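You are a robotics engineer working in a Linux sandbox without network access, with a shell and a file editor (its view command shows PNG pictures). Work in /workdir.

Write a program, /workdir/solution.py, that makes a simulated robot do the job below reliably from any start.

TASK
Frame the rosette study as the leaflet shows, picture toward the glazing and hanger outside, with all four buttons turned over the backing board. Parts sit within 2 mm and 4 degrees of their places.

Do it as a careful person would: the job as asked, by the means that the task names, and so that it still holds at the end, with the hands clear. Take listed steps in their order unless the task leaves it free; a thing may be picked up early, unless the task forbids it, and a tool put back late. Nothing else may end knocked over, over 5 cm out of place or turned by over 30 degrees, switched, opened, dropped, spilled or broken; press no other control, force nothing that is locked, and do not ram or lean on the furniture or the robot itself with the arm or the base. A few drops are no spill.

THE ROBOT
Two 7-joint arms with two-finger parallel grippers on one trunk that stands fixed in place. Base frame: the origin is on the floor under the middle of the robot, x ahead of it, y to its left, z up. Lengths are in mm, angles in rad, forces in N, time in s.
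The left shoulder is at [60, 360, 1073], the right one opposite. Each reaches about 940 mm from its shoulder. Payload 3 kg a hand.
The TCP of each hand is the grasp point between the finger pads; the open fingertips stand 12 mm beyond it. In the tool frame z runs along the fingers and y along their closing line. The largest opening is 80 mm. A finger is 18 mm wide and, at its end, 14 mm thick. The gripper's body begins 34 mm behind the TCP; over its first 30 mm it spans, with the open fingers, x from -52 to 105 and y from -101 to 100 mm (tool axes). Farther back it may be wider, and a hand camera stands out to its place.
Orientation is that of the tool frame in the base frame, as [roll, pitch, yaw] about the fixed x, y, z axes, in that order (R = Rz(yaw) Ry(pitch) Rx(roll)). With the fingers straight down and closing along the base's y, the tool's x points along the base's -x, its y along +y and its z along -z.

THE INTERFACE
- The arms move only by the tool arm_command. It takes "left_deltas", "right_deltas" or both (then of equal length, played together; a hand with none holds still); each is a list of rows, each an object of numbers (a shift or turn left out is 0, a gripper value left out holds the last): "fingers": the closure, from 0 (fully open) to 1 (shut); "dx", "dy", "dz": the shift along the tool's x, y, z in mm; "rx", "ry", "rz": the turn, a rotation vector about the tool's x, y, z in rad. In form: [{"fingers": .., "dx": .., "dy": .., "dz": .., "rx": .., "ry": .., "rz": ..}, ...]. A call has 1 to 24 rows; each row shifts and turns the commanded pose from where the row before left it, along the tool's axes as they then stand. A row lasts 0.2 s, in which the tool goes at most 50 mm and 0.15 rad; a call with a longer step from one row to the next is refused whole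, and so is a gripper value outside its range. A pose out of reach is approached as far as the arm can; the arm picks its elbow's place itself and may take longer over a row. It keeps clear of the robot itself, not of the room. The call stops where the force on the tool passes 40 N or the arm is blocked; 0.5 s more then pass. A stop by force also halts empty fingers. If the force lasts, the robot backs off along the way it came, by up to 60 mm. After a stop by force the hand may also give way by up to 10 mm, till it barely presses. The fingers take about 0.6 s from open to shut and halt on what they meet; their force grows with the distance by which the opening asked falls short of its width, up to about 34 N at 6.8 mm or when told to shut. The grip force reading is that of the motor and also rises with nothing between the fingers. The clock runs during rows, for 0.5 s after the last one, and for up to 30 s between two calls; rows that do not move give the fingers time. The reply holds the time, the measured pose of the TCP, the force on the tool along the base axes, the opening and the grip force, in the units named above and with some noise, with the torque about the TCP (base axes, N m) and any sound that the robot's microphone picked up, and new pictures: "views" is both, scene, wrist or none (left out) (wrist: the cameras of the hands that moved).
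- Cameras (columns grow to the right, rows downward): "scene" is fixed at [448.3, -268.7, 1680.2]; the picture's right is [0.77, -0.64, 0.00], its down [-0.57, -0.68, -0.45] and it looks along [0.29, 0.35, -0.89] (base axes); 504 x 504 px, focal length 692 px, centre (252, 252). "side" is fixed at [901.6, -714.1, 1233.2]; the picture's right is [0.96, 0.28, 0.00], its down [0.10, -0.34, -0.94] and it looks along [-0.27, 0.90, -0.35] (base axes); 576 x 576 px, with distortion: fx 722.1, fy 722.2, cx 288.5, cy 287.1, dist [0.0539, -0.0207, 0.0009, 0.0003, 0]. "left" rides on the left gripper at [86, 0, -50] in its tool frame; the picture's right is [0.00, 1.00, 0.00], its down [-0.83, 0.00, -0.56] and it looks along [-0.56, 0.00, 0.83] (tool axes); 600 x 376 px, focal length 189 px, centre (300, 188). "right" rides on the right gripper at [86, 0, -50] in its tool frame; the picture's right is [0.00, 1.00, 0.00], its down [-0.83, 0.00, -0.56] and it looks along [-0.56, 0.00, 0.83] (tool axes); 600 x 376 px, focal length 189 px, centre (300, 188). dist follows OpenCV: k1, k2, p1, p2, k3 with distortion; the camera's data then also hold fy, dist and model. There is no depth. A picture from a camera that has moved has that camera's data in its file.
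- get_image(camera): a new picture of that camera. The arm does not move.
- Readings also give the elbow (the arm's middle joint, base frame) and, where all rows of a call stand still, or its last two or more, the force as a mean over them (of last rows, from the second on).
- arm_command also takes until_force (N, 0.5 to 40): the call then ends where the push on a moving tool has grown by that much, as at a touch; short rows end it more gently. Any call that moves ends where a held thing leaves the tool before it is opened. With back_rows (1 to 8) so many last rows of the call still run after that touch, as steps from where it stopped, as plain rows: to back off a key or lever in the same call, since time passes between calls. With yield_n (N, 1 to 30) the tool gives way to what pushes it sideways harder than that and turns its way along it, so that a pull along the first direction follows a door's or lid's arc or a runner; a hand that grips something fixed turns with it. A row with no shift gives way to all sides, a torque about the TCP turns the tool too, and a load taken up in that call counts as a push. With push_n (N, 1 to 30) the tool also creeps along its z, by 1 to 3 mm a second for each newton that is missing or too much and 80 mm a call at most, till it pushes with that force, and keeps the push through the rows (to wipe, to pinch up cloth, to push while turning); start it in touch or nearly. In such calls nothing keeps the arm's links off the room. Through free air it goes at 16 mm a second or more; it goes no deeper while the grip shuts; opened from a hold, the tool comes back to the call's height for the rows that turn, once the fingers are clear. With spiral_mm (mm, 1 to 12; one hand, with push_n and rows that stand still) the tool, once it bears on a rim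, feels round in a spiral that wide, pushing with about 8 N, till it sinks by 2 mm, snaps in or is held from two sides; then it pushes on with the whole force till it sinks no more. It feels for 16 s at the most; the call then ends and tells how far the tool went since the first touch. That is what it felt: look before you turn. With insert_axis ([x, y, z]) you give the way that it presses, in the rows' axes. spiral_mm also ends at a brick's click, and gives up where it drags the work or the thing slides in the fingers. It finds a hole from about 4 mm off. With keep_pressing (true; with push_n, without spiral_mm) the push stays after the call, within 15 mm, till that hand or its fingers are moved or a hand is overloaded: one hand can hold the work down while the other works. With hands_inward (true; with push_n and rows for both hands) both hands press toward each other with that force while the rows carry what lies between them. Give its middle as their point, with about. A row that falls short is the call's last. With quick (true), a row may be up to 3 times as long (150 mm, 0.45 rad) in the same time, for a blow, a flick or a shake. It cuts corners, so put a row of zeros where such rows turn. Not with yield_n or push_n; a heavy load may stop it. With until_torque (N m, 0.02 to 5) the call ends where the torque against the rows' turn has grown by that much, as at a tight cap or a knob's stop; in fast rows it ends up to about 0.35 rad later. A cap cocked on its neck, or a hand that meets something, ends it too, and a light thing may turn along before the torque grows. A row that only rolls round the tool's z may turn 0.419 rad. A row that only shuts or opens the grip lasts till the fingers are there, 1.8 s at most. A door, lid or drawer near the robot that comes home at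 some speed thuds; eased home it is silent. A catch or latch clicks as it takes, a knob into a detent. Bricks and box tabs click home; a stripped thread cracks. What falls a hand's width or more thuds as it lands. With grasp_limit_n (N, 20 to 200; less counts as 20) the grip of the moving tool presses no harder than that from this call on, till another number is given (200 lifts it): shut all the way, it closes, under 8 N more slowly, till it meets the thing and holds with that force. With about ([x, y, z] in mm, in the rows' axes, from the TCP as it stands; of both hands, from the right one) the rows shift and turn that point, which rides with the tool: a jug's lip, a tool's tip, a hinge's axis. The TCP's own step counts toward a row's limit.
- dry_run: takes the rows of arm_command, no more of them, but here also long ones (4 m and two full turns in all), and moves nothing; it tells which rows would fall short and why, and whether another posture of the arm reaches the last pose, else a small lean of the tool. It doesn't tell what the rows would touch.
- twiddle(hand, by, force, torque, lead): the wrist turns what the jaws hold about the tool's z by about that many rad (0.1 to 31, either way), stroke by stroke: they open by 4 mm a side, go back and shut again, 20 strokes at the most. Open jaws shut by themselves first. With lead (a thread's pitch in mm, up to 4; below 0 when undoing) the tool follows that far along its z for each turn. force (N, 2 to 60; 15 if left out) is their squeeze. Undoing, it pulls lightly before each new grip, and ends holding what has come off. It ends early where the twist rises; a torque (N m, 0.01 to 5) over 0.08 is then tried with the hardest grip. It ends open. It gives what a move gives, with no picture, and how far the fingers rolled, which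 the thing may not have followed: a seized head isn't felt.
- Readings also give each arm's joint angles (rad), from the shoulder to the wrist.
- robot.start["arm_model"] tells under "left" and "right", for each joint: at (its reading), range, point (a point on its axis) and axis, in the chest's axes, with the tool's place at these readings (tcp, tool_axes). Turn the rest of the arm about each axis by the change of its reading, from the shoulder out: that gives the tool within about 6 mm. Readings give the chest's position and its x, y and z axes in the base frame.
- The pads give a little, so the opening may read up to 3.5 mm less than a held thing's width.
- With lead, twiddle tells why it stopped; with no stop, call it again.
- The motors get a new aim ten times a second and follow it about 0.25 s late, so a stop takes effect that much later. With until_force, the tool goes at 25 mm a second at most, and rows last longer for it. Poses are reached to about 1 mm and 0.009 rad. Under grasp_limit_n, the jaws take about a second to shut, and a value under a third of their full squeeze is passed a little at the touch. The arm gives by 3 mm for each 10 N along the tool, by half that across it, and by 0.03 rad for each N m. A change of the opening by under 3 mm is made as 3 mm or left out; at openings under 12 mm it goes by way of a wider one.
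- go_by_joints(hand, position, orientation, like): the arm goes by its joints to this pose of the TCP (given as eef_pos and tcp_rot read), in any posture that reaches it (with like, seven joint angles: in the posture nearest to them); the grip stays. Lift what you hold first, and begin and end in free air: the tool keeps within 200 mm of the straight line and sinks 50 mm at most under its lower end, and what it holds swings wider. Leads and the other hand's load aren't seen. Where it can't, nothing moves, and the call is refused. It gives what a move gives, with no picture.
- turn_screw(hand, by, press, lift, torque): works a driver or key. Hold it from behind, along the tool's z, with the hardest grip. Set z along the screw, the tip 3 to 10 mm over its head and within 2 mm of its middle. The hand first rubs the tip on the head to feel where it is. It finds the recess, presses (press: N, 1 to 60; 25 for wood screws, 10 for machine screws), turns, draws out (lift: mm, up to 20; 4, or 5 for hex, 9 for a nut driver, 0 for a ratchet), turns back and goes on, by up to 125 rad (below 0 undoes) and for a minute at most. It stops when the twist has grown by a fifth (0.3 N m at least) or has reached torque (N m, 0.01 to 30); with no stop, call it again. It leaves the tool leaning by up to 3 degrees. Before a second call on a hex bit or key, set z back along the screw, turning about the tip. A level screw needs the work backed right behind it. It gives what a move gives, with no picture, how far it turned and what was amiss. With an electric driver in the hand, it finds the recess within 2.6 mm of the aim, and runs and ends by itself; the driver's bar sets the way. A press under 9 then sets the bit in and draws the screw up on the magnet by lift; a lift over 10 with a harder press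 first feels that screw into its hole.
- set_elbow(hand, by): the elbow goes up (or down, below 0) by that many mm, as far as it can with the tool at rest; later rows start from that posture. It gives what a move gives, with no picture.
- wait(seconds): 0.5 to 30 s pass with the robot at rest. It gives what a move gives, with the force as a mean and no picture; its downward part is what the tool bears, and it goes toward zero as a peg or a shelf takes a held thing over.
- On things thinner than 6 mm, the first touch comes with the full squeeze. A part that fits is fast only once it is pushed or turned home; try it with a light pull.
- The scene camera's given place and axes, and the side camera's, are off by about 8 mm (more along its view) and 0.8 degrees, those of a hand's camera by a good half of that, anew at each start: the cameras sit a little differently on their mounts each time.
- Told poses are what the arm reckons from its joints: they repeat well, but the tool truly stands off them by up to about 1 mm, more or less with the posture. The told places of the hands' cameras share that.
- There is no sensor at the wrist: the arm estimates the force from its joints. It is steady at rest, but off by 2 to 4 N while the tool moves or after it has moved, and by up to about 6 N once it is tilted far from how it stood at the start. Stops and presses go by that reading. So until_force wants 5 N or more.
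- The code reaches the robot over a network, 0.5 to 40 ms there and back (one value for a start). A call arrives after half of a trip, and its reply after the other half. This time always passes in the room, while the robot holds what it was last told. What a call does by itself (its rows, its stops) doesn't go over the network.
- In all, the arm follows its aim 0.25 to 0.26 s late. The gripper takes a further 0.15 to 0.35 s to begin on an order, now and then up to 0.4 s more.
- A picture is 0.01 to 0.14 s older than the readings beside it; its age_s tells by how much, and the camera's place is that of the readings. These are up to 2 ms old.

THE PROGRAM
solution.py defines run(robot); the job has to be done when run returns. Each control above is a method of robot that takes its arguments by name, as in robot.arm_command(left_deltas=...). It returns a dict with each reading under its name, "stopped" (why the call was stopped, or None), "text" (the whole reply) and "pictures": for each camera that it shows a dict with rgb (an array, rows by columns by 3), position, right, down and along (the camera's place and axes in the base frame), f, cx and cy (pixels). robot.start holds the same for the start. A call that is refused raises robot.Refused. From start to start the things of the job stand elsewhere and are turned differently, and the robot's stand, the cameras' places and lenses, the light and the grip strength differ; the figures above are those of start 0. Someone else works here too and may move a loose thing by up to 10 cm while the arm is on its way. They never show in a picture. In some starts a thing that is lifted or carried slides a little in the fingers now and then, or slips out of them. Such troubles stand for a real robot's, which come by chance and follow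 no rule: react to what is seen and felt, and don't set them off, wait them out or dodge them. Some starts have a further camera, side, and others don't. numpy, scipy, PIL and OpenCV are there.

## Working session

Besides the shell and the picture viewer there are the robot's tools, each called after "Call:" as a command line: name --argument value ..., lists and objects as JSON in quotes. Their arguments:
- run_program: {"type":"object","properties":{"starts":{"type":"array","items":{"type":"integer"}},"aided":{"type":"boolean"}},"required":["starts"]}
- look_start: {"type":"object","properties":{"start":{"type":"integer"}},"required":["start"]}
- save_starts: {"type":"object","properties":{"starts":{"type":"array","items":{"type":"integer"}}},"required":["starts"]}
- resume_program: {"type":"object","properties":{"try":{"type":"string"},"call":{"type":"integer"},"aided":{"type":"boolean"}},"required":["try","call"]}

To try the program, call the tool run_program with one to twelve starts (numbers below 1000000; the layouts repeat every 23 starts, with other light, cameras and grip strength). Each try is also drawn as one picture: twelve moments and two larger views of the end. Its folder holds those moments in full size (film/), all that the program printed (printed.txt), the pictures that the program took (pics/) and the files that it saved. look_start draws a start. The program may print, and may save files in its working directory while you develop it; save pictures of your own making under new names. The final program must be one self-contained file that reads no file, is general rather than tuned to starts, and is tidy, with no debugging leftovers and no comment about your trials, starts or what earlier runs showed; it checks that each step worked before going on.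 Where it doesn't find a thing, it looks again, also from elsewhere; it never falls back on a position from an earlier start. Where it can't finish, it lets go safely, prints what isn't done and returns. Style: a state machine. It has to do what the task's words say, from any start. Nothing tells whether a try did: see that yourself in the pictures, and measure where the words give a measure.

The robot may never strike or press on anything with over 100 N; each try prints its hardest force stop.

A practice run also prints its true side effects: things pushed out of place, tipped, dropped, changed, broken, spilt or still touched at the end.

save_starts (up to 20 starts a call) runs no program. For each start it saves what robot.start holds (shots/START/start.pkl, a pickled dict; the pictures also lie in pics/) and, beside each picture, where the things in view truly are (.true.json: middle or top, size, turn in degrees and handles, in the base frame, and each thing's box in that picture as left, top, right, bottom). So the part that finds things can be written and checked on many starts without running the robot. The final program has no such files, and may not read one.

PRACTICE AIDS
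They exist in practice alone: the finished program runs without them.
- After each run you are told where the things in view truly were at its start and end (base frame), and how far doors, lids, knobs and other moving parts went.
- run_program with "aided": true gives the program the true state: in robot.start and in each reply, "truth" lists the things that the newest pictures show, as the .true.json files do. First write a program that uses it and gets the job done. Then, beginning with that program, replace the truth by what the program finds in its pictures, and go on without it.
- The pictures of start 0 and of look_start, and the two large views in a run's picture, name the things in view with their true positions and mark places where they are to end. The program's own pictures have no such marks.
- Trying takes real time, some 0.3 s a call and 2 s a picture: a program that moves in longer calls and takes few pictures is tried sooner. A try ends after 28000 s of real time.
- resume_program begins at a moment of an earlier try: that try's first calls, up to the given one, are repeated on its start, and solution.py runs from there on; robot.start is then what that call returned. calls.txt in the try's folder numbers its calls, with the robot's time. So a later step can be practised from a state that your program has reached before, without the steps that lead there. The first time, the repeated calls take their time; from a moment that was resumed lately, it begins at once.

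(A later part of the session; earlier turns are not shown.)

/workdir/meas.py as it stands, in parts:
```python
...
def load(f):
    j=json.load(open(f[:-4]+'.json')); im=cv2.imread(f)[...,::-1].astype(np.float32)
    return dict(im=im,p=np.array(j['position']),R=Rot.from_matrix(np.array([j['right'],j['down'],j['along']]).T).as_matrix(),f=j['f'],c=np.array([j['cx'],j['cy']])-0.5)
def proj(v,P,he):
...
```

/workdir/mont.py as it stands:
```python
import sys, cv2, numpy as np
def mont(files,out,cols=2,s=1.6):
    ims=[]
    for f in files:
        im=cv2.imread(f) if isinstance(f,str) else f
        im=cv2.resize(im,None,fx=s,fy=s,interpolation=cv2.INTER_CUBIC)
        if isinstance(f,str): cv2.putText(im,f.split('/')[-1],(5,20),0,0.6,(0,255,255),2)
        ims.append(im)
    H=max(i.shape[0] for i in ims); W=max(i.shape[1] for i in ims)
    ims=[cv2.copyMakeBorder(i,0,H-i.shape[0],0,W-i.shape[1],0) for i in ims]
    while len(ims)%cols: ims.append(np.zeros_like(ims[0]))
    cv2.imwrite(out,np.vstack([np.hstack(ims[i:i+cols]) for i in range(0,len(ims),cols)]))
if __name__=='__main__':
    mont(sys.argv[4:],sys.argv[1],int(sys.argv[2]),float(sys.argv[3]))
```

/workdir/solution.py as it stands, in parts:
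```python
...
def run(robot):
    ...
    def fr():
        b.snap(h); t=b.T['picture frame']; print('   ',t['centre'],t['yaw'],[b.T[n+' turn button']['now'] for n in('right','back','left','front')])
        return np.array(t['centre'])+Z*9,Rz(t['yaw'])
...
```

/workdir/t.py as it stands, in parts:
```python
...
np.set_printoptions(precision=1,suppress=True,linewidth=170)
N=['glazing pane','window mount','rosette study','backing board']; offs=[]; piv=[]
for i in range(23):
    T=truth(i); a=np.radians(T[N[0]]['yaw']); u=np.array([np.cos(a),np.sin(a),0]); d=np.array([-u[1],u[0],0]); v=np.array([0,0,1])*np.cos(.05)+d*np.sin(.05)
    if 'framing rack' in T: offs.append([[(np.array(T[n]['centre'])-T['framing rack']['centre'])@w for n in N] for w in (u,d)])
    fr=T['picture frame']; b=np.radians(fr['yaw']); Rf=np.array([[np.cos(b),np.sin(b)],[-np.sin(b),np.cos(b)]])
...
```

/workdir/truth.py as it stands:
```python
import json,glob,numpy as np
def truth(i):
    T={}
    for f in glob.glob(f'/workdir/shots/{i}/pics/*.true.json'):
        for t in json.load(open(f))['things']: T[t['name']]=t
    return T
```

View /workdir/v/a.jpg

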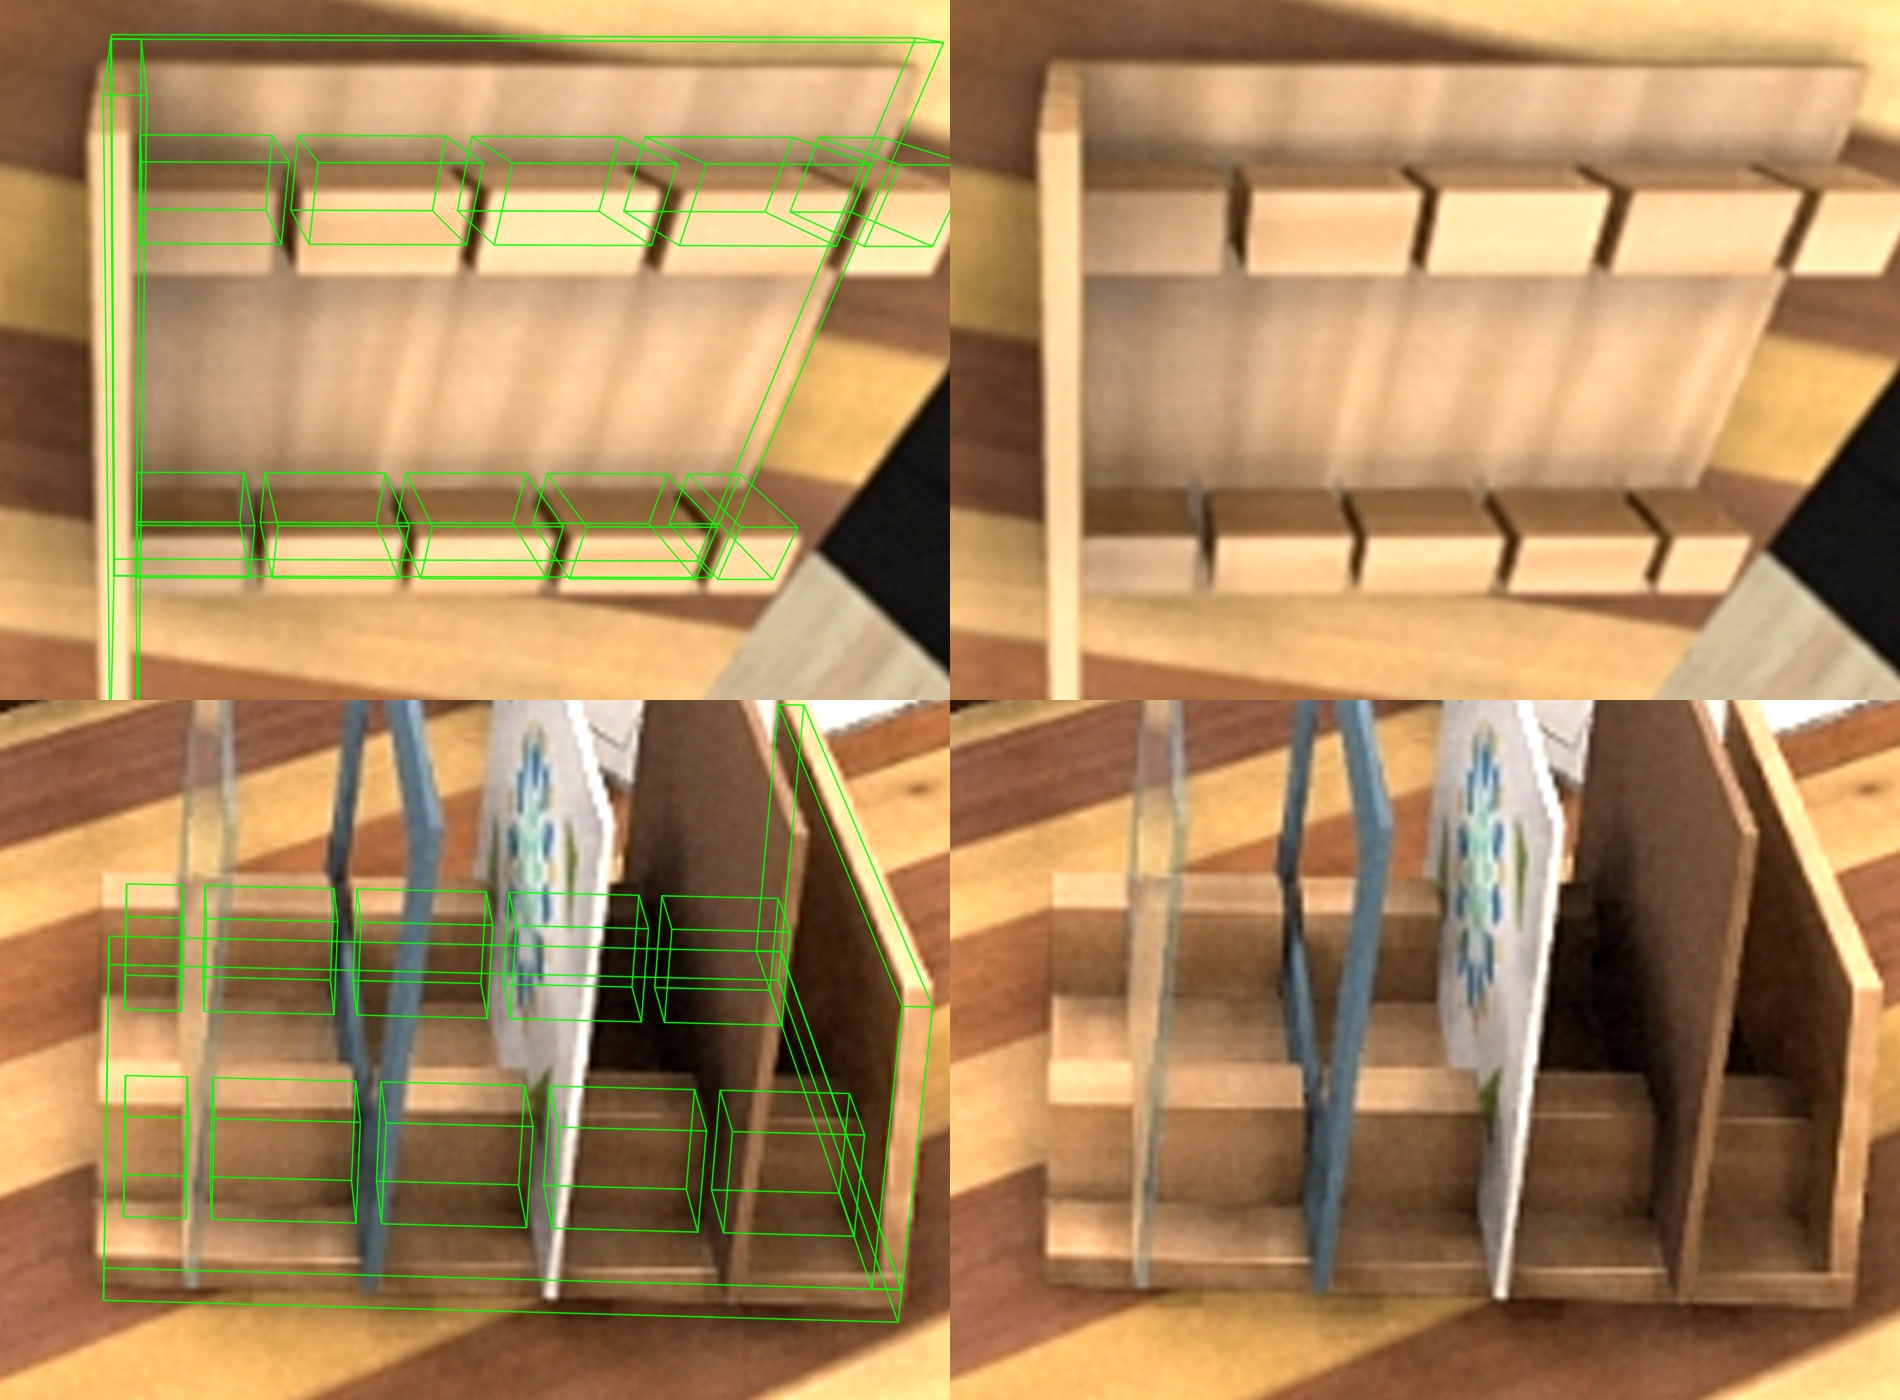

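```bash
cd /workdir; mkdir -p src
cat > build.sh <<'E'
#!/bin/bash
cd /workdir; cat src/*.py > prog.py; python3 -m py_compile prog.py
E
chmod +x build.sh
cat > src/a_geometry.py <<'E'
"""Frame the rosette study: pane, mount, study and backing board, then the four buttons.

One hand takes a sheet from the rack by its top edge while the other hand's camera measures how it
sits in the fingers.  The sheet is stood in the rebate corner first, and is then lowered on one open
finger like a lid.  Each button is pinched by its fin, pressed down and twisted over the board.

Lengths are in mm, angles in degrees, and poses are 4 x 4 matrices in the base frame.
"""
import itertools
from dataclasses import dataclass

import cv2
import numpy as np
from scipy.spatial.transform import Rotation


# ---------------------------------------------------------------------------------------- geometry

def shift(x=0.0, y=0.0, z=0.0):
    pose = np.eye(4)
    pose[:3, 3] = x, y, z
    return pose


def turn(x=0.0, y=0.0, z=0.0):
    """The turn by a rotation vector."""
    pose = np.eye(4)
    pose[:3, :3] = cv2.Rodrigues(np.radians([float(x), float(y), float(z)]))[0]
    return pose


def nudge(six):
    return shift(*six[:3]) @ turn(*six[3:6])


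def inverse(pose):
    return np.linalg.inv(pose)


def apply(pose, points):
    return np.asarray(points, float) @ pose[:3, :3].T + pose[:3, 3]


def spot(pose):
    return pose[:3, 3]


def turn_of(pose):
    return np.degrees(Rotation.from_matrix(pose[:3, :3]).as_rotvec())


def heading(vector):
    return np.degrees(np.arctan2(vector[1], vector[0]))


def length(vectors):
    return np.linalg.norm(vectors, axis=-1)


def unit(vectors):
    return vectors / np.maximum(length(vectors), 1e-9)[..., None]


def apart(a, b, lever=100.0):
    """How far two poses differ, with their turn counted at the end of a lever."""
    return length(spot(a) - spot(b)) + lever * np.radians(length(turn_of(inverse(a) @ b)))


def grid(xs, ys, zs):
    return np.array(list(itertools.product(xs, ys, zs)), float)


def rectangle(half_x, half_y, z):
    """The four sides (+x, +y, -x, -y) of a level rectangle, counter-clockwise."""
    corners = np.array([[half_x, -half_y, z], [half_x, half_y, z], [-half_x, half_y, z], [-half_x, -half_y, z]])
    return np.stack([corners, np.roll(corners, -1, 0)], 1).astype(float)


class Boxes:
    """A solid made of oriented boxes."""

    def __init__(self, centres, axes, halves):
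        self.centres, self.axes, self.halves = centres, axes, halves

    @classmethod
    def of(cls, *spans):
        """Each span is (x from, x to, y from, y to, z from, z to)."""
        spans = np.array(spans, float).reshape(-1, 3, 2)
        return cls(spans.mean(2), np.tile(np.eye(3), (len(spans), 1, 1)), np.ptp(spans, axis=2) / 2)

    @classmethod
    def beam(cls, start, end, radius):
        z = unit(end - start)
        x = unit(np.cross(z, np.eye(3)[np.argmin(abs(z))]))
        halves = [[radius, radius, length(end - start) / 2 + radius / 2]]
        return cls((start + end)[None] / 2, np.stack([x, np.cross(z, x), z], 1)[None], np.array(halves))

    def __add__(self, other):
        return Boxes(np.vstack([self.centres, other.centres]), np.vstack([self.axes, other.axes]),
                     np.vstack([self.halves, other.halves]))

    def at(self, pose):
        return Boxes(apply(pose, self.centres), pose[:3, :3] @ self.axes, self.halves)

    def grown(self, margin):
        return Boxes(self.centres, self.axes, self.halves + margin)

    def corners(self):
        local = grid((-1, 1), (-1, 1), (-1, 1))[None] * self.halves[:, None]
        return (self.centres[:, None] + local @ self.axes.transpose(0, 2, 1)).reshape(-1, 3)

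    def gap(self, other, enough=100.0):
        """A lower bound of the distance to another solid (separating axes); negative where they overlap."""
        offsets = other.centres[None] - self.centres[:, None]
        i, j = np.nonzero(length(offsets) - length(self.halves)[:, None] - length(other.halves) < enough)
        if not len(i):
            return enough
        mine, theirs = self.axes[i].transpose(0, 2, 1), other.axes[j].transpose(0, 2, 1)
        crossed = unit(np.cross(mine[:, :, None], theirs[:, None]).reshape(-1, 9, 3) + 1e-6)
        lines = np.concatenate([mine, theirs, crossed], 1)
        gaps = (abs(lines @ offsets[i, j, :, None]) - abs(lines @ self.axes[i]) @ self.halves[i, :, None]
                - abs(lines @ other.axes[j]) @ other.halves[j, :, None])
        return min(enough, gaps.max(1).min())

    def hides(self, eye, points):
        """Which points lie behind this solid as seen from the eye."""
        start = (eye - self.centres)[:, None] @ self.axes
        ray = (points - eye) @ self.axes + 1e-9
        halves = self.halves[:, None] - 0.2
        a, b = (-halves - start) / ray, (halves - start) / ray
        enter, leave = np.minimum(a, b).max(2), np.maximum(a, b).min(2)
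        return ((enter < leave) & (enter > 0) & (enter < 1)).any(0)

    def outline(self, eye):
        """The longer edges that show from the eye: silhouettes, and creases between broad faces."""
        lines = []
        for centre, axes, half in zip(self.centres, self.axes, self.halves):
            seen_from = (eye - centre) @ axes
            for k in np.nonzero(half > 6)[0]:
                others = [(k + 1) % 3, (k + 2) % 3]
                for signs in itertools.product((-1, 1), repeat=2):
                    faces = np.sum(signs * seen_from[others] > half[others])
                    if faces == 1 or (faces == 2 and half[others].min() > 5):
                        middle = centre + axes[:, others] @ (signs * half[others])
                        lines.append([middle - axes[:, k] * half[k], middle + axes[:, k] * half[k]])
        return np.array(lines).reshape(-1, 2, 3)


NOTHING = Boxes.of()


E
cat > src/b_things.py <<'E'
# ------------------------------------------------------------------------------------------ things

TABLE_Z = 760.0


@dataclass(frozen=True)
class Sheet:
    """Axes of a sheet: x along its long side, y up as it stands in the rack, z out of its front."""
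    name: str
    thickness: float
    colour: str
    slot: float
    lean: float
    border: float = 0.0

    def solid(self):
        x, y, z, b = SHEET_X, SHEET_Y, self.thickness / 2, self.border
        if not b:
            return Boxes.of((-x, x, -y, y, -z, z))
        return Boxes.of((-x, x, y - b, y, -z, z), (-x, x, -y, b - y, -z, z),
                        (x - b, x, -y, y, -z, z), (-x, b - x, -y, y, -z, z))

    def racked(self, lean=None):
        """Its pose in the rack's axes."""
        lean = self.lean if lean is None else lean
        return shift(0, self.slot, RACK_FLOOR) @ turn(x=90 - lean) @ shift(y=SHEET_Y)

    def margin_spots(self):
        """Points along the plain margin of both faces."""
        faces = (-self.thickness / 2, self.thickness / 2)
        return np.vstack([grid(range(-66, 67, 12), (-46, 46), faces), grid((-68, 68), range(-36, 37, 12), faces)])


SHEET_X, SHEET_Y = 75.0, 53.0
PANE = Sheet("glazing pane", 2.0, "clear", slot=-62, lean=2.7)
MOUNT = Sheet("window mount", 2.5, "blue", slot=-26, lean=4.6, border=17)
STUDY = Sheet("rosette study", 1.8, "pale", slot=10, lean=2.8)
BACKING = Sheet("backing board", 3.0, "brown", slot=46, lean=2.7)
SHEETS = (PANE, MOUNT, STUDY, BACKING)

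RACK_FLOOR, RACK_BLOCK_X, RACK_BLOCK_TOP = 8.0, 40.0, 33.0
FRAME_X, FRAME_Y, FRAME_HEIGHT = 102.0, 80.0, 18.0
REBATE_X, REBATE_Y, REBATE_DEPTH, LEDGE = 76.0, 54.0, 10.7, 6.0
BUTTONS = [turn(z=90 * k) @ shift(x=(88, 66)[k % 2]) @ turn(z=90) for k in range(4)]
FIN = Boxes.of((6.5, 20, -1.5, 1.5, 0, 10.5))
FIN_RADIUS = 13.0


class Thing:
    """Something that stands on the table.  Its pose is None until it has been seen."""
    name = ""
    height = TABLE_Z
    symmetry = 360
    pose = None

    def solid(self):
        raise NotImplementedError

    def landmarks(self):
        """Level edges along its x or y, by which it is searched for."""
        raise NotImplementedError

    def patches(self):
        """Pairs of a colour and the points that have it."""
        raise NotImplementedError

    def edges(self, eye):
        """The edges to fit, and for each whether it is known to be darker on its left."""
        lines = self.solid().outline(eye)
        return lines, np.zeros(len(lines), bool)

    def placed(self):
        return NOTHING if self.pose is None else self.solid().at(self.pose)


class Frame(Thing):
    """The frame, face down; its origin is the middle of its back."""
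    name = "picture frame"
    height = TABLE_Z + FRAME_HEIGHT
    symmetry = 180

    def __init__(self):
        self.sheets = []
        self.turned = [0.0] * 4

    def depth(self):
        """What is left of the rebate's depth."""
        return REBATE_DEPTH - sum(sheet.thickness for sheet in self.sheets)

    def solid(self):
        spans = []
        for x, y, top in ((REBATE_X + 0.8, REBATE_Y + 0.8, 0), (REBATE_X - LEDGE, REBATE_Y - LEDGE, -REBATE_DEPTH)):
            for side in (-1, 1):
                spans.append((side * x, side * FRAME_X, -FRAME_Y, FRAME_Y, -FRAME_HEIGHT, top))
                spans.append((-FRAME_X, FRAME_X, side * y, side * FRAME_Y, -FRAME_HEIGHT, top))
        fins = (FIN.at(button @ turn(z=angle)) for button, angle in zip(BUTTONS, self.turned))
        return sum(fins, Boxes.of(*spans))

    def landmarks(self):
        return np.vstack([rectangle(FRAME_X, FRAME_Y, -3), rectangle(REBATE_X, REBATE_Y, -3)]
                         + [rectangle(REBATE_X - LEDGE, REBATE_Y - LEDGE, -15)] * (MOUNT not in self.sheets))

    def edges(self, eye):
        outward = np.array([eye[0], eye[1], -eye[0], -eye[1]])
        slope = (outward - [REBATE_X, REBATE_Y] * 2) / eye[2]
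        outside = (outward - [FRAME_X, FRAME_Y] * 2) / eye[2]
        walls = rectangle(REBATE_X + 0.1, REBATE_Y + 0.1, -0.6)
        shaded = walls[slope * self.depth() < -1.0]
        plain = [rectangle(FRAME_X, FRAME_Y, 0)[(outside < 0) | (outside > 0.3)],
                 rectangle(FRAME_X, FRAME_Y, -FRAME_HEIGHT)[outside >= 0], walls[slope * self.depth() > 1.0]]
        if MOUNT not in self.sheets:
            plain.append(rectangle(REBATE_X - LEDGE + 0.4, REBATE_Y - LEDGE + 0.4, -FRAME_HEIGHT)[slope < -0.1])
        lines = np.vstack([shaded] + plain)
        return lines, np.arange(len(lines)) < len(shaded)

    def patches(self):
        rim = np.vstack([grid((-90, -70, -50, -35, 35, 50, 70, 90), (-68, 68), [0]),
                         grid((-90, 90), (-50, -35, 35, 50), [0])])
        return [("dark", rim)]


class Rack(Thing):
    """The rack; its y points to its back plate."""
    name = "framing rack"

    def __init__(self):
        self.sheets = list(SHEETS)

    def solid(self):
        cuts = [-82] + [sheet.slot + side * (sheet.thickness / 2 + 0.8) for sheet in SHEETS for side in (-1, 1)] + [76]
        blocks = [(x - 8, x + 8, near, far, RACK_FLOOR, RACK_BLOCK_TOP)
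                  for x in (-RACK_BLOCK_X, RACK_BLOCK_X) for near, far in zip(cuts[::2], cuts[1::2])]
        body = Boxes.of((-65, 65, -82, 82, 0, RACK_FLOOR), (-65, 65, 76, 82, 0, 75), *blocks)
        return sum((sheet.solid().at(sheet.racked()) for sheet in self.sheets), body)

    def landmarks(self):
        tops = [apply(sheet.racked(), [[-SHEET_X, SHEET_Y, 0], [SHEET_X, SHEET_Y, 0]]).round()
                for sheet in self.sheets]
        rows = [[[x + side, -82, RACK_BLOCK_TOP], [x + side, 0, RACK_BLOCK_TOP]]
                for x in (-RACK_BLOCK_X, RACK_BLOCK_X) for side in (-8, 8)]
        return np.array(tops * 2 + rows + [[[-65, 79, 75], [65, 79, 75]]] + list(rectangle(65, 82, 6)[[0, 2, 3]]))

    def patches(self):
        wood = grid((-RACK_BLOCK_X, RACK_BLOCK_X), (-73, -44, -8, 28, 62), [RACK_BLOCK_TOP])
        return [("brown", wood)] + [(sheet.colour, apply(sheet.racked(), sheet.margin_spots()))
                                    for sheet in self.sheets if sheet is not PANE]


class Leaflet(Thing):
    """The leaflet on its easel; its origin is the middle of its foot, and it leans along y."""
    name = "leaflet"
    BOARD = shift(z=1) @ turn(x=62.5)

    def solid(self):
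        return Boxes.of((-210, 210, 0, 297, -2, 0)).at(self.BOARD)

    def landmarks(self):
        return apply(self.BOARD, [[[-210, y, 0], [210, y, 0]] for y in (0, 0, 297)]).round()

    def patches(self):
        margin = np.vstack([grid(range(-200, 201, 25), (18, 130, 290), [0]), grid((-203, 203), range(20, 290, 20), [0])])
        return [("pale", apply(self.BOARD, margin)), ("brown", grid(range(-200, 201, 25), [-12], [0]))]


E
cat > src/c_vision.py <<'E'
# ------------------------------------------------------------------------------------------ vision

EDGE_FLOOR = 0.035
FOUND = 0.5


class View:
    """A picture, its camera's pose, and the parts of the robot that stand in its way."""
    CHANNELS = np.array([[1 / 3, 1 / 3, 1 / 3], [1.2, -1.2, 0], [0, 0.9, -0.9]], np.float32)

    def __init__(self, camera, picture, mounting, blockers):
        self.camera, self.blockers = camera, blockers
        self.rgb = cv2.GaussianBlur(np.asarray(picture["rgb"], np.float32), (0, 0), 0.5)
        self.tones = self.rgb @ self.CHANNELS.T
        self.told = shift(*picture["position"])
        axes = np.column_stack([picture["right"], picture["down"], picture["along"]])
        self.told[:3, :3] = Rotation.from_matrix(axes).as_matrix()
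        self.pose = self.told @ mounting
        self.focal = picture["f"]
        self.centre = np.array([picture["cx"], picture["cy"]]) - 0.5

    def pixels(self, local):
        """The pixels of points given in the camera's axes."""
        return self.centre + self.focal * local[..., :2] / np.maximum(local[..., 2:], 1.0)

    def project(self, points):
        return self.pixels(apply(inverse(self.pose), points))

    def on_level(self, pixels, z):
        """Where the rays of pixels meet a level plane; far away for those that miss it."""
        rays = np.column_stack([(pixels - self.centre) / self.focal, np.ones(len(pixels))]) @ self.pose[:3, :3].T
        reach = (z - self.pose[2, 3]) / (rays[:, 2] + 1e-9)
        return spot(self.pose)[:2] + rays[:, :2] * np.where(reach > 0, reach, 1e6)[:, None]

    def shows(self, points, solid=NOTHING):
        pixels = self.project(points)
        inside = ((pixels > 4) & (pixels < np.array(self.rgb.shape[1::-1]) - [5, 14])).all(1)
        return inside & ~(self.blockers + solid).hides(spot(self.pose), points)

    def colours(self, points):
        return sample(self.rgb, self.project(points))

    def has_colour(self, points, colour):
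        red, green, blue = self.colours(points).T + 4
        level = np.median(self.tones[::6, ::6, 0])
        if colour == "blue":
            return blue > 1.12 * red
        if colour == "pale":
            return (red < 1.35 * blue) & (blue < 1.25 * red) & (green > 0.55 * level)
        if colour == "brown":
            return red > 1.25 * blue
        return (green < level) & (red > green)

    def profiles(self, pixels, along, offsets):
        """The steps of tone across edges, relative to the brightness there: (edge, offset, channel)."""
        across = along[:, ::-1] * [1, -1]
        reach = np.arange(offsets[0] - 0.5, offsets[-1] + 0.6, 0.5)
        where = (pixels[:, None, None] + reach[:, None, None] * across[:, None, None]
                 + np.arange(-2, 3)[:, None] * along[:, None, None])
        tones = sample(self.tones, where).mean(2)
        return (tones[:, 2:] - tones[:, :-2]) / (tones[..., :1].mean(1, keepdims=True) + 15), across

    def edge_pixels(self):
        """All edge pixels and their directions."""
        tones = cv2.GaussianBlur(self.tones, (0, 0), 0.7)
        level = cv2.blur(tones[..., 0], (7, 7))[..., None] + 15
        gx, gy = (cv2.Sobel(tones, cv2.CV_32F, *order) / 8 / level for order in ((1, 0), (0, 1)))
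        xx, yy, xy = (cv2.blur((a * b).sum(2), (3, 3)) for a, b in ((gx, gx), (gy, gy), (gx, gy)))
        angle = 0.5 * np.arctan2(2 * xy, xx - yy)
        strength = 1000 * np.sqrt((gx ** 2 + gy ** 2).sum(2))
        ridges = cv2.Canny((strength * np.cos(angle)).astype(np.int16), (strength * np.sin(angle)).astype(np.int16),
                           20, 40, L2gradient=True)
        rows, columns = np.nonzero(ridges)
        angle = angle[rows, columns]
        return np.column_stack([columns, rows]).astype(float), np.column_stack([-np.sin(angle), np.cos(angle)])


def sample(image, pixels):
    if not pixels.size:
        return np.zeros(pixels.shape[:-1] + (3,), np.float32)
    flat = np.clip(pixels, -10, 5000).reshape(len(pixels), -1, 2).astype(np.float32)
    values = cv2.remap(image, flat, None, cv2.INTER_CUBIC, borderMode=cv2.BORDER_REPLICATE)
    return values.reshape(pixels.shape[:-1] + (3,))


class Trace:
    """Points along those edges of one model that one view shows."""

    def __init__(self, view, pose, lines, shaded, hidden_by, spacing=5.0):
        counts = np.maximum(length(lines[:, 1] - lines[:, 0]) // spacing, 2).astype(int) - 1
        line = np.repeat(np.arange(len(lines)), counts)
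        share = np.concatenate([np.linspace(0, 1, count + 2)[1:-1] for count in counts])[:, None]
        points = lines[line, 0] * (1 - share) + lines[line, 1] * share
        shown = view.shows(apply(pose, points), hidden_by)
        self.view, self.points, self.line = view, points[shown], line[shown]
        self.directions = unit(lines[:, 1] - lines[:, 0])[self.line]
        self.shaded = shaded[self.line]

    def steps(self, local, offsets):
        """The points' pixels for a pose in the camera's axes, the steps of tone there, and the normals."""
        pixels = self.view.pixels(apply(local, self.points))
        along = unit(self.view.pixels(apply(local, self.points + self.directions)) - pixels)
        return (pixels, *self.view.profiles(pixels, along, offsets))

    def match(self, local, reach):
        """Find the likeliest edge within reach pixels of each point."""
        offsets = np.arange(-reach - 0.5, reach + 0.6, 0.5)
        pixels, steps, self.across = self.steps(local, offsets)
        strength = np.where(self.shaded[:, None] & (steps[..., 0] > 0), 0, length(steps))
        before, peak, after = strength[:, :-2], strength[:, 1:-1], strength[:, 2:]
        merit = np.sqrt(np.minimum(peak, 0.25)) * np.exp(-(offsets[1:-1] / reach) ** 2)
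        merit *= (peak >= before) & (peak > after) & (peak > EDGE_FLOOR)
        best = np.arange(len(pixels)), merit.argmax(1)
        bend = np.minimum(before[best] - 2 * peak[best] + after[best], -1e-6)
        self.miss = offsets[1:-1][best[1]] + np.clip(0.25 * (before[best] - after[best]) / bend, -0.3, 0.3)
        self.found = pixels + self.miss[:, None] * self.across
        self.weight = np.minimum(peak[best] / 0.1, 1) * (merit[best] > 0)

    def misses(self, local):
        return ((self.view.pixels(apply(local, self.points)) - self.found) * self.across).sum(1)

    def hits(self, local, tolerance=1.2):
        """Which points have an edge within the tolerance."""
        self.match(local, np.ceil(tolerance))
        return (self.weight > 0) & (abs(self.miss) < tolerance)


def fit(traces, local_poses, spread, reaches):
    """The parameters, zero give or take spread, for which local_poses lays each trace on its picture's edges."""
    spread = np.asarray(spread, float)
    scaled = np.zeros(len(spread))

    def misses(values):
        return np.concatenate([trace.misses(pose) for trace, pose in zip(traces, local_poses(values * spread))])

    for reach in reaches:
        for trace, pose in zip(traces, local_poses(scaled * spread)):
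            trace.match(pose, reach)
        miss = misses(scaled)
        slopes = np.column_stack([(misses(scaled + step) - miss) / 0.01 for step in 0.01 * np.eye(len(spread))])
        change = np.zeros(len(spread))
        for _ in range(5):
            weight = np.concatenate([trace.weight for trace in traces])
            weight = weight / (1 + ((miss + slopes @ change) / (0.25 * reach)) ** 2)
            change = -np.linalg.solve((slopes.T * weight) @ slopes + np.eye(len(spread)),
                                      (slopes.T * weight) @ miss + scaled)
        scaled += change
    return scaled * spread


def trace_thing(thing, view, pose, others):
    lines, shaded = thing.edges(apply(inverse(pose), spot(view.pose)))
    return Trace(view, pose, lines, shaded, thing.solid().at(pose) + others)


def agreement(thing, view, pose, others, tolerance=1.2):
    """From 0 to 1, how well the picture's edges and colours bear out the thing at this pose."""
    trace = trace_thing(thing, view, pose, others)
    hits = trace.hits(inverse(view.pose) @ pose, tolerance)
    lengthwise = abs(trace.directions[:, 0]) > 0.7
    edges = np.sqrt(np.prod([hits[part].sum() / (part.sum() + 4) for part in (lengthwise, ~lengthwise)]))
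    hidden_by = thing.solid().at(pose) + others
    shares = []
    for colour, points in thing.patches():
        points = apply(pose, points)
        right = view.has_colour(points[view.shows(points, hidden_by)], colour)
        shares.append((right.sum() + 2) / (len(right) + 2))
    return edges * min(1.0, 0.15 + np.mean(shares))


def refine(thing, view, pose, others, reaches=(8, 5, 3, 2, 1.5)):
    """Fit a thing that stands near the pose; gives the agreement and the pose."""
    pose = shift(z=thing.height - pose[2, 3]) @ pose
    for stage, rise in ((reaches[:2], 0.05), (reaches[2:], 0.3)):
        local = inverse(view.pose) @ pose
        x, y, z, yaw = fit([trace_thing(thing, view, pose, others)],
                           lambda p: [local @ shift(*p[:3]) @ turn(z=p[3])], (20, 20, rise, 10), stage)
        pose = pose @ shift(x, y, z) @ turn(z=yaw)
    return agreement(thing, view, pose, others), pose


def likely_poses(thing, view, around, radius, count=24, cell=4.0):
    """Poses at which many of the thing's landmarks lie on edges that run the same way."""
    pixels, along = view.edge_pixels()
    lines = thing.landmarks()
    levels = {}
    for z in set(lines[:, 0, 2]):
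        places = view.on_level(pixels, thing.height + z)
        levels[z] = places - around[:2], unit(view.on_level(pixels + 0.2 * along, thing.height + z) - places)
    inner = int(radius / cell)
    outer = inner + int(abs(lines[..., :2]).max() / cell) + 2
    peaks = []
    for yaw in range(0, thing.symmetry, 3):
        axes = turn(z=yaw)[:2, :2]
        marks, votes = {}, 0
        for start, end in lines:
            axis, z = int(abs(end[1] - start[1]) > 1), start[2]
            if (axis, z) not in marks:
                places, ways = levels[z]
                cells = np.rint(places[abs(ways @ axes[:, 1 - axis]) < 0.2] @ axes / cell)
                cells = cells[(abs(cells) <= outer).all(1)].astype(int) + outer
                mark = np.zeros((2 * outer + 1,) * 2, np.float32)
                mark[cells[:, 1], cells[:, 0]] = 1
                marks[axis, z] = (cv2.dilate(mark, np.ones((3, 3))) + cv2.dilate(mark, np.ones((3, 1) if axis else (1, 3))))
            span = int(length(end - start) / cell) | 1
            sums = cv2.boxFilter(marks[axis, z], -1, (1, span) if axis else (span, 1), normalize=False)
            x, y = np.rint((start + end)[:2] / 2 / cell).astype(int) + outer
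            votes = votes + sums[y - inner:y + inner + 1, x - inner:x + inner + 1]
        for _ in range(4):
            _, top, _, (x, y) = cv2.minMaxLoc(votes)
            peaks.append((top, yaw, around[:2] + axes @ [x - inner, y - inner] * cell))
            cv2.circle(votes, (x, y), 5, 0, -1)
    kept = []
    for _, yaw, place in sorted(peaks, key=lambda peak: -peak[0]):
        if len(kept) < count and all(length(place - p) > 18 or 8 < abs(yaw - y) < thing.symmetry - 8 for y, p in kept):
            kept.append((yaw, place))
    return [shift(*place, thing.height) @ turn(z=yaw) for yaw, place in kept]


def search(thing, view, around, radius, others):
    """Look for a thing anywhere within the radius; gives the agreement and the pose."""
    poses = likely_poses(thing, view, around, radius)
    poses.sort(key=lambda pose: -agreement(thing, view, pose, others, tolerance=4))
    return max((refine(thing, view, pose, others) for pose in poses[:6]), key=lambda result: result[0])


E
cat > src/d_arm.py <<'E'
# -------------------------------------------------------------------------------------------- arms

FULL_OPENING = 80.0
FINGERTIP = 12.4
HAND = Boxes.of((-24, 24, -101, 101, -60, -34), (-34, 34, -103, 103, -110, -60), (-52, 0, -22, 22, -100, -36),
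                (0, 108, -20, 20, -100, -44), (-75, 75, -75, 75, -165, -110), (-55, 55, -55, 55, -300, -165))
PALM = Boxes.of((-20, 20, -101, 101, -60, -36))


def fingers(opening):
    spans = []
    for side in (-1, 1):
        face = side * opening / 2
        spans += [(-9, 9, face, face + side * 14, -8, 12), (-10, 10, face + side * 3, face + side * 20, -20, -8),
                  (-10, 10, face + side * 3, face + side * 27, -36, -20)]
    return Boxes.of(*spans)


E
./build.sh
cat > dbg.py <<'E'
import numpy as np, cv2
import prog as P
def canvas(view,s=2,gain=1.5):
    return cv2.resize(np.clip(view.rgb[...,::-1]*gain,0,255).astype('u1'),None,fx=s,fy=s,interpolation=cv2.INTER_CUBIC)
def dots(im,px,col,s,r=1):
    for u in (px+.5)*s-.5:
        if abs(u).max()<1e4: cv2.circle(im,tuple(np.round(u*16).astype(int)),int(r*16),col,-1,cv2.LINE_AA,4)
def draw_thing(im,view,thing,pose,s=2,others=P.NOTHING):
    tr=P.trace_thing(thing,view,pose,others); h=tr.hits(P.inverse(view.pose)@pose); px=view.project(P.apply(pose,tr.points))
    dots(im,px[h],(0,255,0),s); dots(im,px[~h],(0,0,255),s)
def true_poses(T):
    o={}
    t=T.get('picture frame')
    if t: o['picture frame']=P.shift(*t['centre'][:2],778)@P.turn(z=t['yaw'])
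    t=T.get('framing rack')
    if t: o['framing rack']=P.shift(*t['centre'][:2],760)@P.turn(z=t['yaw'])
    else:
        t=T.get('backing board')
        if t: o['framing rack']=P.shift(*t['centre'][:2],760)@P.turn(z=t['yaw'])@P.shift(y=-49.4)
    t=T.get('framing leaflet')
    if t: o['leaflet']=P.shift(*t['centre'][:2],760)@P.turn(z=t['yaw'])@P.shift(y=-96.5)
    return o
def err(pose,true,sym=360):
    d=P.inverse(true)@pose; return np.r_[P.spot(d),(P.heading(d[:,0])+sym/2)%sym-sym/2]
E
cat > t1.py <<'E'
import pickle,time,sys
from dbg import *
from truth import truth
np.set_printoptions(precision=0,suppress=True,linewidth=170)
ims=[]
for i in map(int,sys.argv[1:]):
    s=pickle.load(open(f'shots/{i}/start.pkl','rb')); TP=true_poses({**truth((i+23)%46 if (i+23)%46<40 else i),**truth(i)})
    sc=P.View('scene',s['pictures']['scene'],np.eye(4),P.NOTHING); hint=sc.on_level(sc.centre[None],760)[0]
    line=f'{i:2} '; t0=time.time()
    for cam in('scene','left','right'):
        bl=P.NOTHING
        for h in('left','right'):
            T=P.shift(*s[h+'_eef_pos'])@P.turn(y=180); bl=bl+(P.fingers(80).grown(2)+(P.HAND if h!=cam else P.PALM)).at(T)
        v=P.View(cam,s['pictures'][cam],np.eye(4),bl); im=canvas(v,1.3)
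        for th in(P.Frame(),P.Rack(),P.Leaflet()):
            a,pose=P.search(th,v,hint,450,P.NOTHING); draw_thing(im,v,th,pose,1.3)
            e=err(pose,TP[th.name],th.symmetry) if th.name in TP else np.full(4,np.nan)
            line+=f' {th.name[-5:-2]} {a:.2f} {np.hypot(*e[:2]):3.0f} {e[3]:4.0f}'
        line+=' |'; ims.append(im)
    print(line,f'{time.time()-t0:.0f}s')
import mont; mont.mont(ims[:6],'v/a.jpg',3,.85)
E
python3 t1.py 0 1 2 3 4 5 6 7 8 9 10 11
```

```text
 0  fra 0.93   1    0  ra 0.89   1    0 afl 0.53 397   90 | fra 0.89   4    0  ra 0.81   8    0 afl 0.44 285   72 | fra 0.94   4   -0  ra 0.40 192  -83 afl 0.66 429  176 | 5s
 1  fra 0.96   6   -0  ra 0.87   7    1 afl 0.45 399   90 | fra 0.87   8    1  ra 0.74  11    0 afl 0.68 214  178 | fra 0.96   7   -0  ra 0.81   6    0 afl 0.41 407    3 | 5s
 2  fra 0.95  19   -1  ra 0.83  19   -0 afl 0.36 491   89 | fra 0.84   6   -1  ra 0.39 288 -132 afl 0.55  21  180 | fra 0.77  17    0  ra 0.91   5    0 afl 0.60 361   87 | 5s
 3  fra 0.90   6    1  ra 0.91   7    1 afl 0.49 398   90 | fra 0.92   1   -0  ra 0.86   3   -1 afl 0.63 175  178 | fra 0.93  12   -0  ra 0.91  13   -1 afl 0.74 431  177 | 5s
 4  fra 0.96  13   -0  ra 0.94  14    1 afl 0.55 413   90 | fra 0.65  18   -0  ra 0.77  22    1 afl 0.55 154 -180 | fra 0.95   6    0  ra 0.89   5    1 afl 0.55 323 -176 | 5s
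 5  fra 0.93  18    1  ra 0.89  17    1 afl 0.65  20   -1 | fra 0.97   3    0  ra 0.38 288 -100 afl 0.57 353  -90 | fra 0.95   6    0  ra 0.94   4    0 afl 0.50 209  -90 | 4s
 6  fra 0.87   7    1  ra 0.95   8    0 afl 0.56 412   90 | fra 0.91   6    0  ra 0.90   6    0 afl 0.56 150  179 | fra 0.75   9    0  ra 0.90   8   -0 afl 0.57 297   -2 | 4s
 7  fra 0.96   6    0  ra 0.89   8    0 afl 0.79  11    0 | fra 0.80   2    1  ra 0.81   5    1 afl 0.57 195 -180 | fra 0.89   6    0  ra 0.65   1    0 afl 0.51 408   90 | 4s
 8  fra 0.93   5    0  ra 0.92   4    0 afl 0.48 376   89 | fra 0.71   9   -0  ra 0.78   7    0 afl 0.51 214  180 | fra 0.93   3   -0  ra 0.93   2    0 afl 0.89 436  179 | 4s
 9  fra 0.96  12   -0  ra 0.87  12   -0 afl 0.77 nan  nan | fra 0.71   5   -0  ra 0.81   7   -1 afl 0.51 nan  nan | fra 0.92   1   -1  ra 0.92   1   -1 afl 0.45 nan  nan | 4s
10  fra 0.96  12    0  ra 0.83  12    1 afl 0.69   3   -2 | fra 0.84   4   -0  ra 0.54 545   38 afl 0.55 215  -89 | fra 0.91   1    0  ra 0.85   0    1 afl 0.54 435 -173 | 5s
11  fra 0.95   8    1  ra 0.87   8    0 afl 0.49 255 -178 | fra 0.95   2    0  ra 0.38 295  126 afl 0.47 219  -90 | fra 0.88   7   -0  ra 0.93   0   -0 afl 0.46 363   88 | 5s
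```

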